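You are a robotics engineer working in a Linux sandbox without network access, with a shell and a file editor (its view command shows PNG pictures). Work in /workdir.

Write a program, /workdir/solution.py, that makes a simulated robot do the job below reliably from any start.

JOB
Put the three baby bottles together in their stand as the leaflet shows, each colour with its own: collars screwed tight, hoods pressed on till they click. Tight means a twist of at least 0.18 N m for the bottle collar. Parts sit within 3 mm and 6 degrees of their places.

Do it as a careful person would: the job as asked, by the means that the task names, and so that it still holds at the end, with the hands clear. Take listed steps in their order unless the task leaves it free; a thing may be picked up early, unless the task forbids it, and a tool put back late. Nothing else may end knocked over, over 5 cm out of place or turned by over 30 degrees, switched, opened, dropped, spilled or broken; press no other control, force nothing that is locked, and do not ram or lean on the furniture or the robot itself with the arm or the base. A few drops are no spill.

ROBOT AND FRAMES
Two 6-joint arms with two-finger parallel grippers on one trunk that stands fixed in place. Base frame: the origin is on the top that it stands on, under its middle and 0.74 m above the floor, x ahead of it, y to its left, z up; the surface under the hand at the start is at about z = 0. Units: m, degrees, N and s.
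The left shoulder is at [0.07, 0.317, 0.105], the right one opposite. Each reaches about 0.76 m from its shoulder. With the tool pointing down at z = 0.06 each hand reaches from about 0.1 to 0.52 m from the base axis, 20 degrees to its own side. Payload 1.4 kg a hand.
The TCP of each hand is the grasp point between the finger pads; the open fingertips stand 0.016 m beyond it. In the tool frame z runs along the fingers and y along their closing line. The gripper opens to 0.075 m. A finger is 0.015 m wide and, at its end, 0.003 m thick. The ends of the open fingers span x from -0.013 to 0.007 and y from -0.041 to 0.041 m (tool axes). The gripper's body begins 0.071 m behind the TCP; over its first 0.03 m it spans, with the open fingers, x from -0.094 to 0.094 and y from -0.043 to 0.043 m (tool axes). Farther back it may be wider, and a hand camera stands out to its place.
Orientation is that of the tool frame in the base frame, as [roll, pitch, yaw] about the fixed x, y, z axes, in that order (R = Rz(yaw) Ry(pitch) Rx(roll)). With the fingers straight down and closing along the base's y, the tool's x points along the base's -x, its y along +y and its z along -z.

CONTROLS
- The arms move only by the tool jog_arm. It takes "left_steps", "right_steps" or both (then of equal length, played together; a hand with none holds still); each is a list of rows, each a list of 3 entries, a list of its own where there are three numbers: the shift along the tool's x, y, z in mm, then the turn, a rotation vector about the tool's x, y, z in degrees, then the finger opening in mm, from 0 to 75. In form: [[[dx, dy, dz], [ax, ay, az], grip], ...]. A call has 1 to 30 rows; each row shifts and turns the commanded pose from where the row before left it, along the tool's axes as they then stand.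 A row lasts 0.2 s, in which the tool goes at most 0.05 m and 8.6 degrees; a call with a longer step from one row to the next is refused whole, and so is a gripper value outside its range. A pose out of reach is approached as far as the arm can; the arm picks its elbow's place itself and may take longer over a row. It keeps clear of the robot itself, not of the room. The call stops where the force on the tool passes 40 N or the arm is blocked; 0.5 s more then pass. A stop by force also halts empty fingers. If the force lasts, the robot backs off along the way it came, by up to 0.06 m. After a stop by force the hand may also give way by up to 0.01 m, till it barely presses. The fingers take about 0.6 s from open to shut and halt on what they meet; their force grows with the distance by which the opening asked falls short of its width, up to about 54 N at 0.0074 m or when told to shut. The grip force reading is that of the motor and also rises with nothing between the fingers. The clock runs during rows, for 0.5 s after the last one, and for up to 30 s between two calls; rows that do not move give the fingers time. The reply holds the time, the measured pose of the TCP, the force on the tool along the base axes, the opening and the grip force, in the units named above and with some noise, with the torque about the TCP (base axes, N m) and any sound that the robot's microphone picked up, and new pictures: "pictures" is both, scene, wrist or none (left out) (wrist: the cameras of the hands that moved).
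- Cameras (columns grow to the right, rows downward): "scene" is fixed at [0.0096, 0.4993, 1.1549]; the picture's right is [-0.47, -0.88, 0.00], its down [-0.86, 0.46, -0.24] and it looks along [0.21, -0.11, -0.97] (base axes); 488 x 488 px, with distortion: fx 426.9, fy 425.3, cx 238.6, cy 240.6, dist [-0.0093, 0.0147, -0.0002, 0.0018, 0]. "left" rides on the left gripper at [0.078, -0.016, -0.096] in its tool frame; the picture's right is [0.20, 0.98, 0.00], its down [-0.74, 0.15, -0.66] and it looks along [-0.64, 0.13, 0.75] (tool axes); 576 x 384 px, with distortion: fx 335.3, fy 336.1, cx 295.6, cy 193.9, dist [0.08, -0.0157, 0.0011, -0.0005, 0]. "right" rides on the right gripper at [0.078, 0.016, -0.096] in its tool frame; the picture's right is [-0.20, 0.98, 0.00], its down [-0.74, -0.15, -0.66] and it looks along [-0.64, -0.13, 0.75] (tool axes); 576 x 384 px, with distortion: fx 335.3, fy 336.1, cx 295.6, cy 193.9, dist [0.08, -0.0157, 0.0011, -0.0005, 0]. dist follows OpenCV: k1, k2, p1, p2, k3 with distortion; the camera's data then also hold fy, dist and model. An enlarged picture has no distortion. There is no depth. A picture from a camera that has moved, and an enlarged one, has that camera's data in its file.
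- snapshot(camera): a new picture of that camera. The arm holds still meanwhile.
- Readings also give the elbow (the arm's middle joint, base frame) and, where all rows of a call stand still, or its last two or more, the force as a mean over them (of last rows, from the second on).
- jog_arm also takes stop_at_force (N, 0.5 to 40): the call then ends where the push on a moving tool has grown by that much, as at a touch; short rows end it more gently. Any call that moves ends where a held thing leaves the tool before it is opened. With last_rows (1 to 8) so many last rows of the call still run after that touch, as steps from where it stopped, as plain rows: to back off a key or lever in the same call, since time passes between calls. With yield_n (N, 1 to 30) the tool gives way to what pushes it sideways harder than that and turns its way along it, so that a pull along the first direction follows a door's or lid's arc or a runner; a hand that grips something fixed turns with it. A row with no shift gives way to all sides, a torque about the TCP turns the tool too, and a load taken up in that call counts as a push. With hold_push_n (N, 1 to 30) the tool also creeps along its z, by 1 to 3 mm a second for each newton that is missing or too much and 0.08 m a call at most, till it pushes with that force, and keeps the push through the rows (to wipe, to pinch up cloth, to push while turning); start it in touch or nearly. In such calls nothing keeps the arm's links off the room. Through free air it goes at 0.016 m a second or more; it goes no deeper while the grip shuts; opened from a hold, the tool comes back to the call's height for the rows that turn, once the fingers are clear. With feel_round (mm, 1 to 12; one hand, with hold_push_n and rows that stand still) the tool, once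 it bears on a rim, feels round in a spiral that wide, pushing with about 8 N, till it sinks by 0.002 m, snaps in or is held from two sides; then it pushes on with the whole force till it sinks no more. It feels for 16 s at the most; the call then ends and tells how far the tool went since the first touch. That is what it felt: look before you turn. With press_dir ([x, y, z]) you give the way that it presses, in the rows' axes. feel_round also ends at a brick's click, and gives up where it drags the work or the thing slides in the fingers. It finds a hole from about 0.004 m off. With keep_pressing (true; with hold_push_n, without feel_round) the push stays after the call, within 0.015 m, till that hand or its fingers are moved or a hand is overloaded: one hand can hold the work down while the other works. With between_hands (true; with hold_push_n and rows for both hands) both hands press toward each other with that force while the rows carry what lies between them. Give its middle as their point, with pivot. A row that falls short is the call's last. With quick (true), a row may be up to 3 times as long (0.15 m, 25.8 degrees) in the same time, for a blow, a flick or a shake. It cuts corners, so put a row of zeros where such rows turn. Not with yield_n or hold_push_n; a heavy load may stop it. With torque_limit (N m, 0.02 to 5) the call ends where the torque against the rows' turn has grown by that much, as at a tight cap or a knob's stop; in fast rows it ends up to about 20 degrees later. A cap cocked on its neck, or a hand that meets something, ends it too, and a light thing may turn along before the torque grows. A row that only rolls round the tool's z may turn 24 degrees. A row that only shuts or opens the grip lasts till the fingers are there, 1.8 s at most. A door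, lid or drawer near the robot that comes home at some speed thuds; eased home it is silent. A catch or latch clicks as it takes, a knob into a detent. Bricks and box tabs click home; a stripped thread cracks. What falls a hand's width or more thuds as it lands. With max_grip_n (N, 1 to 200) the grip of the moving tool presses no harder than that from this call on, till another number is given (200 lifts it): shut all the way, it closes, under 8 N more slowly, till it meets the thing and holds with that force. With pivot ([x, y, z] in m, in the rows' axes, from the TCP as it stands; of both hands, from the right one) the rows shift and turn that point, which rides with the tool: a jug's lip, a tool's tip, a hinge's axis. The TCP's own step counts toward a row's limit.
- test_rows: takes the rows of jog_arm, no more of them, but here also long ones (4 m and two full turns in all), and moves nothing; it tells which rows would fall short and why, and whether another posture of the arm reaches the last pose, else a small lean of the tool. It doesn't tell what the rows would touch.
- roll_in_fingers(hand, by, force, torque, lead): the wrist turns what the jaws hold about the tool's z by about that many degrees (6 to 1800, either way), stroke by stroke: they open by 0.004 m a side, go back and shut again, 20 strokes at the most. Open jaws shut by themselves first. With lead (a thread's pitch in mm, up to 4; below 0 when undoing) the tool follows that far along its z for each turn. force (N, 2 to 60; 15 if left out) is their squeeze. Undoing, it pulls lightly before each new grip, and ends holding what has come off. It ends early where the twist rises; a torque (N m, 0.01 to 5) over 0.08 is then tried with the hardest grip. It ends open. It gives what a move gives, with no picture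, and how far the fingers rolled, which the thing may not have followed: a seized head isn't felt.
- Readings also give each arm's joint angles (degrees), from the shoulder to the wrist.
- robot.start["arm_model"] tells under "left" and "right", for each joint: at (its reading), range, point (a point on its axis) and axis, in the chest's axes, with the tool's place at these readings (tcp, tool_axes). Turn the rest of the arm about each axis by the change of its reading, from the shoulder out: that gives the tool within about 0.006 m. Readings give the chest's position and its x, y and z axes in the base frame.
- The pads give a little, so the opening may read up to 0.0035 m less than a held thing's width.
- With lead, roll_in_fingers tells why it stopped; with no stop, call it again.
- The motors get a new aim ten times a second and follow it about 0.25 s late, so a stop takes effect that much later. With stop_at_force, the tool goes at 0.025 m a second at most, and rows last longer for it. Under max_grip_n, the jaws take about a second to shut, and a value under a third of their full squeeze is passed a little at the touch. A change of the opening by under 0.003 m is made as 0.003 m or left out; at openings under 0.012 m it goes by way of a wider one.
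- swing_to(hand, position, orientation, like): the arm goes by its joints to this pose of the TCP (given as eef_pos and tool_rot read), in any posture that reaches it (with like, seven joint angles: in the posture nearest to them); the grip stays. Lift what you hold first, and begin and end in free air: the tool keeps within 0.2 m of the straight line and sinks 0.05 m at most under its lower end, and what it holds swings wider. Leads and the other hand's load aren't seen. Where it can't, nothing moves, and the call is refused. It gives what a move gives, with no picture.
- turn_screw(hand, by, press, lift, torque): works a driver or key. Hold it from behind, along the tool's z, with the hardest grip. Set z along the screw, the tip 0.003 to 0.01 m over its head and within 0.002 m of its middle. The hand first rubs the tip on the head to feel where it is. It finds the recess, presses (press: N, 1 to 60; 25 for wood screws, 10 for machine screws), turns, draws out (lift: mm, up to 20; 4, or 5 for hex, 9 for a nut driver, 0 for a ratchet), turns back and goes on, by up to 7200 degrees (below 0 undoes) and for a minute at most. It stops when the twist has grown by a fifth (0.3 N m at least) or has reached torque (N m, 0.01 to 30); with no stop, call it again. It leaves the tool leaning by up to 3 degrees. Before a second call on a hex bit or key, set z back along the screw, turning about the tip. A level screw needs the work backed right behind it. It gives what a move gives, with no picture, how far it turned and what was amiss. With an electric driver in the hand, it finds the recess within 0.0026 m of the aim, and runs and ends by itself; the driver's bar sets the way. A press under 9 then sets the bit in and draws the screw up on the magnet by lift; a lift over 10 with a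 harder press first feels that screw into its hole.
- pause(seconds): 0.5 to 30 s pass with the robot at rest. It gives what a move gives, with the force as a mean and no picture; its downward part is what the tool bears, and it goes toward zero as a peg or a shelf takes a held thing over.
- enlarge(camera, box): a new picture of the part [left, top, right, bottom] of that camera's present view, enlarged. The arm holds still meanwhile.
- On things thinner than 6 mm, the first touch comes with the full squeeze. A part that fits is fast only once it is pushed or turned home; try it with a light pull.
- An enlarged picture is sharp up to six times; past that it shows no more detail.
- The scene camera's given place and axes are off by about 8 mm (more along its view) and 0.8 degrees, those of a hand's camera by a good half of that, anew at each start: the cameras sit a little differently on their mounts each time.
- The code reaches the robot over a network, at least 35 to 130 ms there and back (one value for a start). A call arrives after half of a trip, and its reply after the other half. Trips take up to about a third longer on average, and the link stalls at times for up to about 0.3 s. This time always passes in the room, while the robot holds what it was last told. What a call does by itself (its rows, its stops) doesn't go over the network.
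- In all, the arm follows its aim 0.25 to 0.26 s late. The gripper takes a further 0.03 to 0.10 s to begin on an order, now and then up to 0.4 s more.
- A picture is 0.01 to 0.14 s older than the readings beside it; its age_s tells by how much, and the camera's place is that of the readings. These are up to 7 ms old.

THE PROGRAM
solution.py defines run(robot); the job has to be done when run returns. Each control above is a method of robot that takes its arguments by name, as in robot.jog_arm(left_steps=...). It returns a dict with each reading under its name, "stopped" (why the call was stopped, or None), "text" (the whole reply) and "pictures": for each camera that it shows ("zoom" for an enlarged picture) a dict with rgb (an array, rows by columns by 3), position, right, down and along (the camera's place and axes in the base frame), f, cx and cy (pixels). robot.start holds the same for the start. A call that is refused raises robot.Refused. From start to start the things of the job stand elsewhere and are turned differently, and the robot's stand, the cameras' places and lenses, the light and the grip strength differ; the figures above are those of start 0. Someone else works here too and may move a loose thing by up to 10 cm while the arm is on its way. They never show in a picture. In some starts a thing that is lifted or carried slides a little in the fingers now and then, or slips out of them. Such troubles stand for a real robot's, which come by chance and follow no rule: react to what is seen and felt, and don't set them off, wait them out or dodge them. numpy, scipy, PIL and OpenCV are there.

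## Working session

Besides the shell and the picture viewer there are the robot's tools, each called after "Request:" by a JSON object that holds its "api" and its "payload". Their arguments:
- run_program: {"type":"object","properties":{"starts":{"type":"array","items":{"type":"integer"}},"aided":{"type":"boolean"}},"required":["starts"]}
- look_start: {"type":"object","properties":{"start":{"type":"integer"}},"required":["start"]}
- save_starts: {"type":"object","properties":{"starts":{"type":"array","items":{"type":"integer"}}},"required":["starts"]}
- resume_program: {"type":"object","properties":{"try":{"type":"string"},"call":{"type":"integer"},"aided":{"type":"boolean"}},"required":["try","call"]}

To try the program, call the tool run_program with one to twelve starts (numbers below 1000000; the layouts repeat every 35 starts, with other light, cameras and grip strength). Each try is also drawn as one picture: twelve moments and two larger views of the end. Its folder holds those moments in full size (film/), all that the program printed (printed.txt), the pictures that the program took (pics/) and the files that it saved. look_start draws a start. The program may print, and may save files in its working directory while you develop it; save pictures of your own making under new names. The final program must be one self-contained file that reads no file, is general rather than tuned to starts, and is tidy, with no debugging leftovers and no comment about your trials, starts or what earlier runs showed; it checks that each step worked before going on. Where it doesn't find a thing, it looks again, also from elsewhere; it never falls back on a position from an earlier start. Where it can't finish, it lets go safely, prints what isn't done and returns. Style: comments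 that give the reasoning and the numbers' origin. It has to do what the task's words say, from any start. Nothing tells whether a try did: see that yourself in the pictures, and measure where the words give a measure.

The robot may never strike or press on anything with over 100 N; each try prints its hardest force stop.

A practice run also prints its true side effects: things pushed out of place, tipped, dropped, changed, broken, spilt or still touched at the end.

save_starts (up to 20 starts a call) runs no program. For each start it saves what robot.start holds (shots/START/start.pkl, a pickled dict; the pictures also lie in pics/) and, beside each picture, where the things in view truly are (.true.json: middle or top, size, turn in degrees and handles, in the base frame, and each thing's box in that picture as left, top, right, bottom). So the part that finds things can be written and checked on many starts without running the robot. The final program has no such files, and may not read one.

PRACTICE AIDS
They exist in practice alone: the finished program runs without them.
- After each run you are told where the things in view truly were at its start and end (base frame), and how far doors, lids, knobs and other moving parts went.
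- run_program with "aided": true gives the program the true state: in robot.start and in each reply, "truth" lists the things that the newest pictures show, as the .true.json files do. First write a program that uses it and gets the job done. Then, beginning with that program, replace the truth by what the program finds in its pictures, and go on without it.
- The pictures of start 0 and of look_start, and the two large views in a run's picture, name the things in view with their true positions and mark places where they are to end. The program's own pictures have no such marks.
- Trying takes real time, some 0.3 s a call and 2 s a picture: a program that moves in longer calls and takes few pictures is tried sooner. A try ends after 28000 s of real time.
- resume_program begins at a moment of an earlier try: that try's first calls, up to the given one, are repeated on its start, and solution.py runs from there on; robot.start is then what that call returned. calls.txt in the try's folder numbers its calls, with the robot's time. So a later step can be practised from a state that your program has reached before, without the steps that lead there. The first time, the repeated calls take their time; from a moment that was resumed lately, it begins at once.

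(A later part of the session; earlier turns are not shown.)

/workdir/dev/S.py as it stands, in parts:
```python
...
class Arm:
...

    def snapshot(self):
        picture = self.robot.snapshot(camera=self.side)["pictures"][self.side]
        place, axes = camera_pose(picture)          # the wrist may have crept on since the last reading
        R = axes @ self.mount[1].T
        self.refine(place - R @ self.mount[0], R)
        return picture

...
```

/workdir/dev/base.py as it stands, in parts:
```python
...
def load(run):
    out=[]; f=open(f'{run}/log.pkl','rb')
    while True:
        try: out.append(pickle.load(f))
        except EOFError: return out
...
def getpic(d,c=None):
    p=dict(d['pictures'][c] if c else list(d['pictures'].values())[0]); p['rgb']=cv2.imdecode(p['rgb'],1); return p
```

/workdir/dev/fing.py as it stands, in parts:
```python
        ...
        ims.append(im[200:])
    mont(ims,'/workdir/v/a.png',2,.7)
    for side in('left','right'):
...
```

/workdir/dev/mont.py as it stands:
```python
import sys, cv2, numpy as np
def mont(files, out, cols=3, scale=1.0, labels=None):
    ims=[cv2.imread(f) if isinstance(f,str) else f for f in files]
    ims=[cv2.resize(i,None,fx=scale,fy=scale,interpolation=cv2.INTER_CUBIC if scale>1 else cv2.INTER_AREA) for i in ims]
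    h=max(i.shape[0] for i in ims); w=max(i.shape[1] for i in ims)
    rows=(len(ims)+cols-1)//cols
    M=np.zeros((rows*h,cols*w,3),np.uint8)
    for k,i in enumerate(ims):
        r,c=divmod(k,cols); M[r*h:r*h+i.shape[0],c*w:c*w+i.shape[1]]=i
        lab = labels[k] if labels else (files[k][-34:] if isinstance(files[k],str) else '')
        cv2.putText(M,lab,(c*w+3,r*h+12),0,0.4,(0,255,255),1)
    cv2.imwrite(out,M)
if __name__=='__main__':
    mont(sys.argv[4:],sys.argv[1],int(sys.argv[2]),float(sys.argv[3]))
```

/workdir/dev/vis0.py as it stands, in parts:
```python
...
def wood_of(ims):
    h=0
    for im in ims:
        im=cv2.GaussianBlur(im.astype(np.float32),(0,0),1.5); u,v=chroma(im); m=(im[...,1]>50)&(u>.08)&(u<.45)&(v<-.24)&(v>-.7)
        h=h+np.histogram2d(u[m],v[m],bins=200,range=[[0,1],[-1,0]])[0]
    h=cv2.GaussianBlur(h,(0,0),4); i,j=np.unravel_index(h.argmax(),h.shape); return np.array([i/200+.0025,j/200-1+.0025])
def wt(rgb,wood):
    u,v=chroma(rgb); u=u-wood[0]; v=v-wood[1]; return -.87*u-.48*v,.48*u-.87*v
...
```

View /workdir/v/b.png

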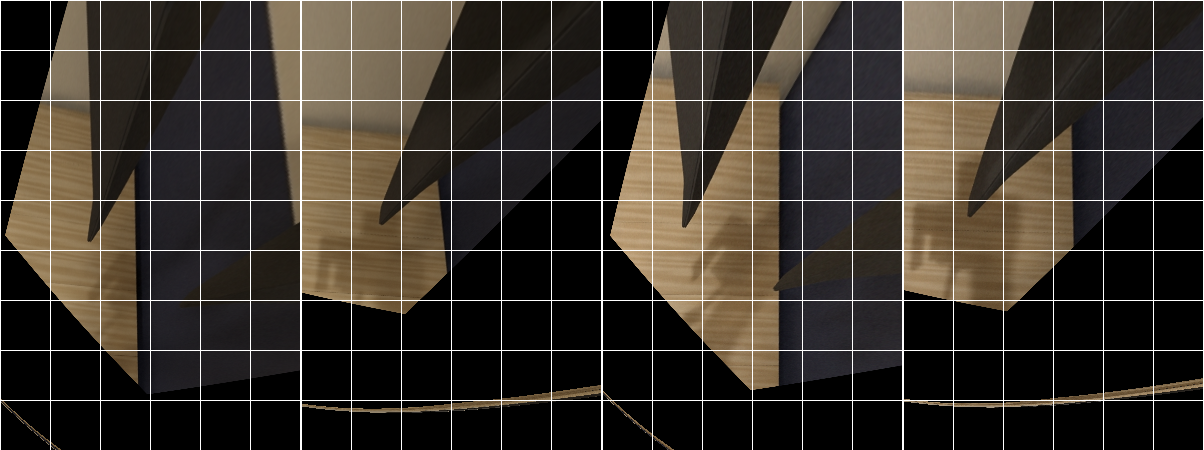

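```bash
cd /workdir
cat > dev/t.py <<'E'
from vis0 import *
from mont import mont
import glob
ims=[]
for r in sorted(glob.glob('/workdir/runs/017_*')):
    L=[(k['camera'],d) for n,name,k,d in load(r) if name=='snapshot']; c=0
    wood={s:wood_of([getpic(d)['rgb'] for a,d in L if a==s]) for s in('left','right')}
    for s,d in L[::-1][3::2]:
        for t in d['truth']:
            if 'teat' in t['name'].split()[-1] and t['centre'][2]<.0245 and c<3:
                b=t['box']; p=getpic(d); u,v=int((b[0]+b[2])/2),int((b[1]+b[3])/2)
                if 50<u<526 and 50<v<250:
                    im=p['rgb'][v-50:v+50,u-50:u+50]; w,tt=wt(cv2.GaussianBlur(p['rgb'].astype(np.float32),(0,0),1.5),wood[s]); w=w[v-50:v+50,u-50:u+50]
                    ims.append(np.hstack([im[...,::-1],np.repeat(np.clip(128+w*1500,0,255).astype(np.uint8)[...,None],3,2)])); c+=1
mont(ims[:30],'/workdir/v/a.png',5,1.5)
E
cd dev; python3 t.py
```

```text
Traceback (most recent call last):
  File "/workdir/dev/t.py", line 11, in <module>
    b=t['box']; p=getpic(d); u,v=int((b[0]+b[2])/2),int((b[1]+b[3])/2)
      ~^^^^^^^
KeyError: 'box'
```

View /workdir/v/a.png

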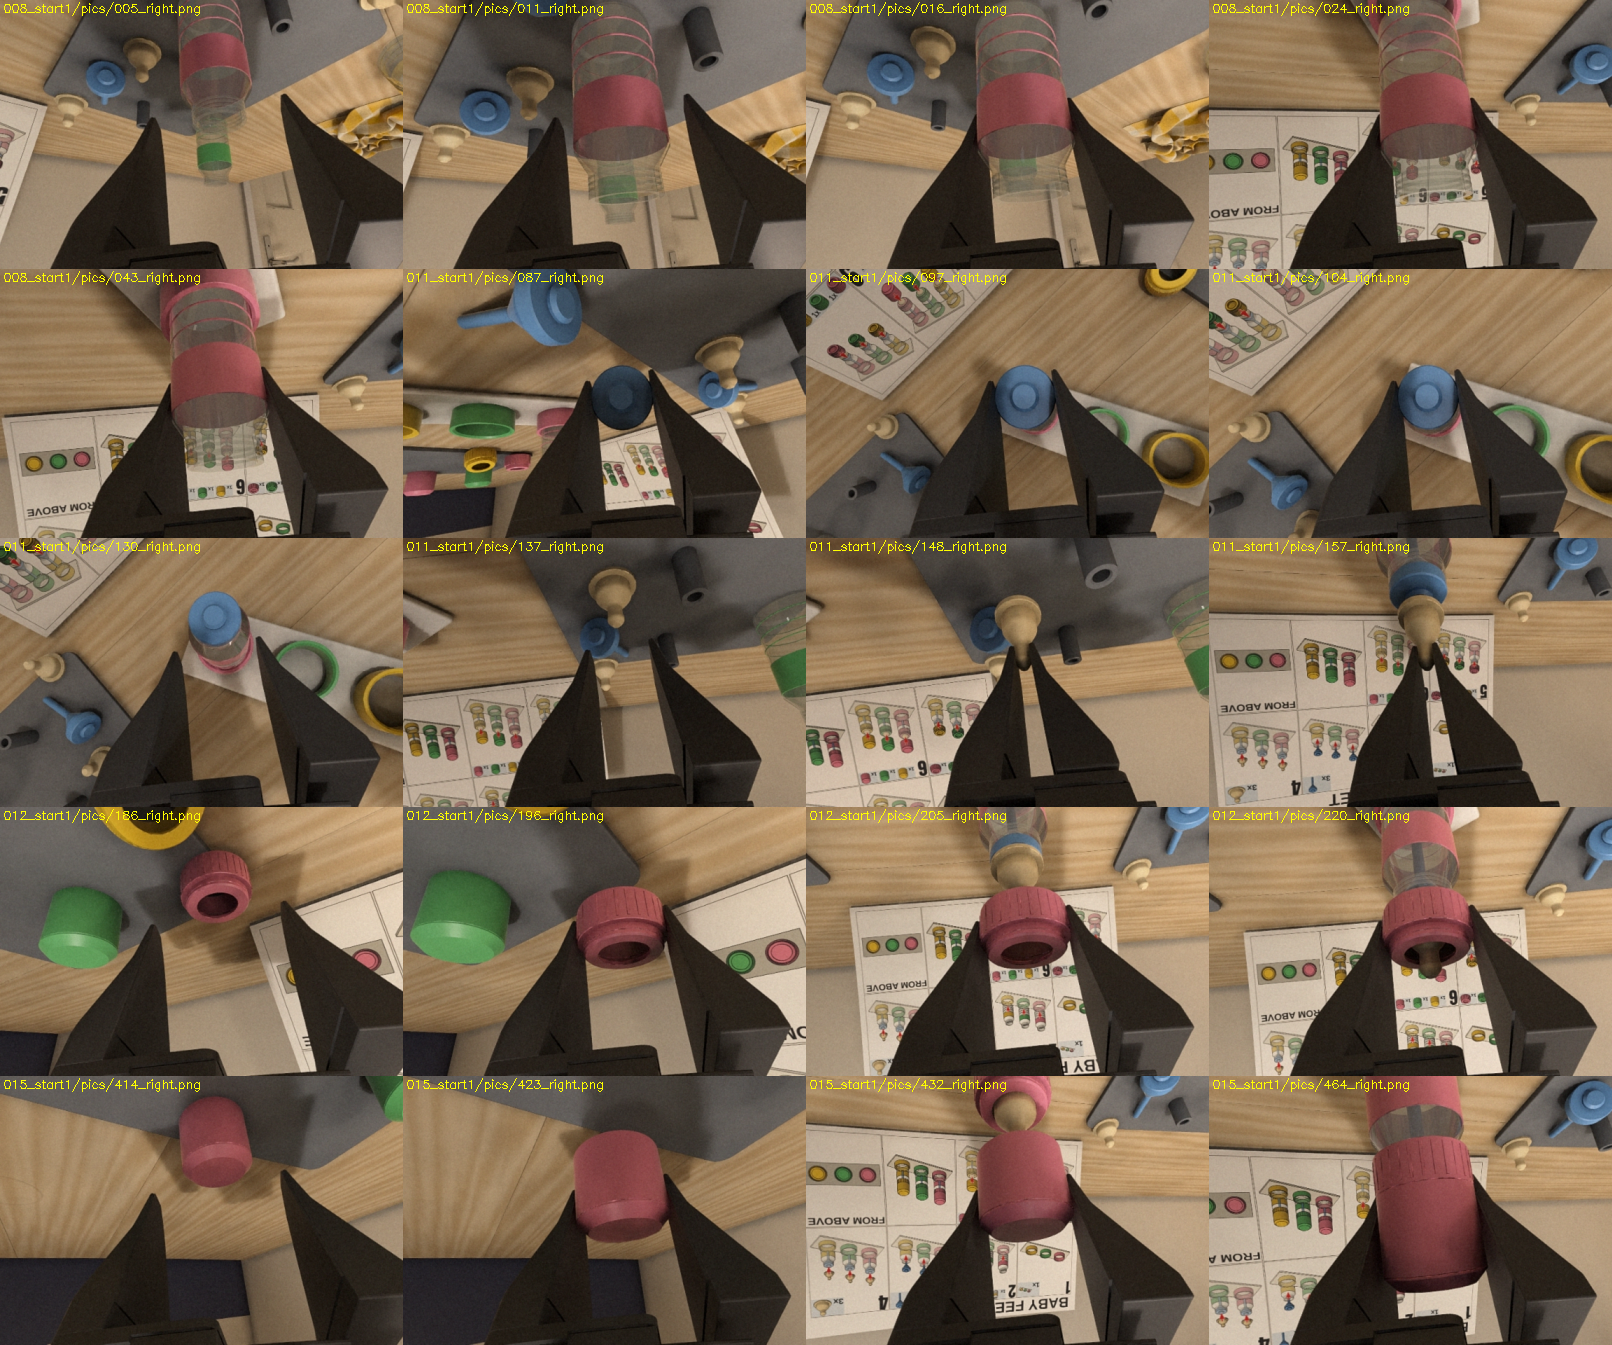

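```bash
cd /workdir; rm -f v/*.png; sed -i "s/b=t\['box'\]; p=getpic(d); u,v=int((b\[0\]+b\[2\])\/2),int((b\[1\]+b\[3\])\/2)/p=getpic(d); u,v=proj(p,np.array(t['centre']))[0].astype(int)/" dev/t.py; cd dev; python3 t.py
```

```text
(no output)
```

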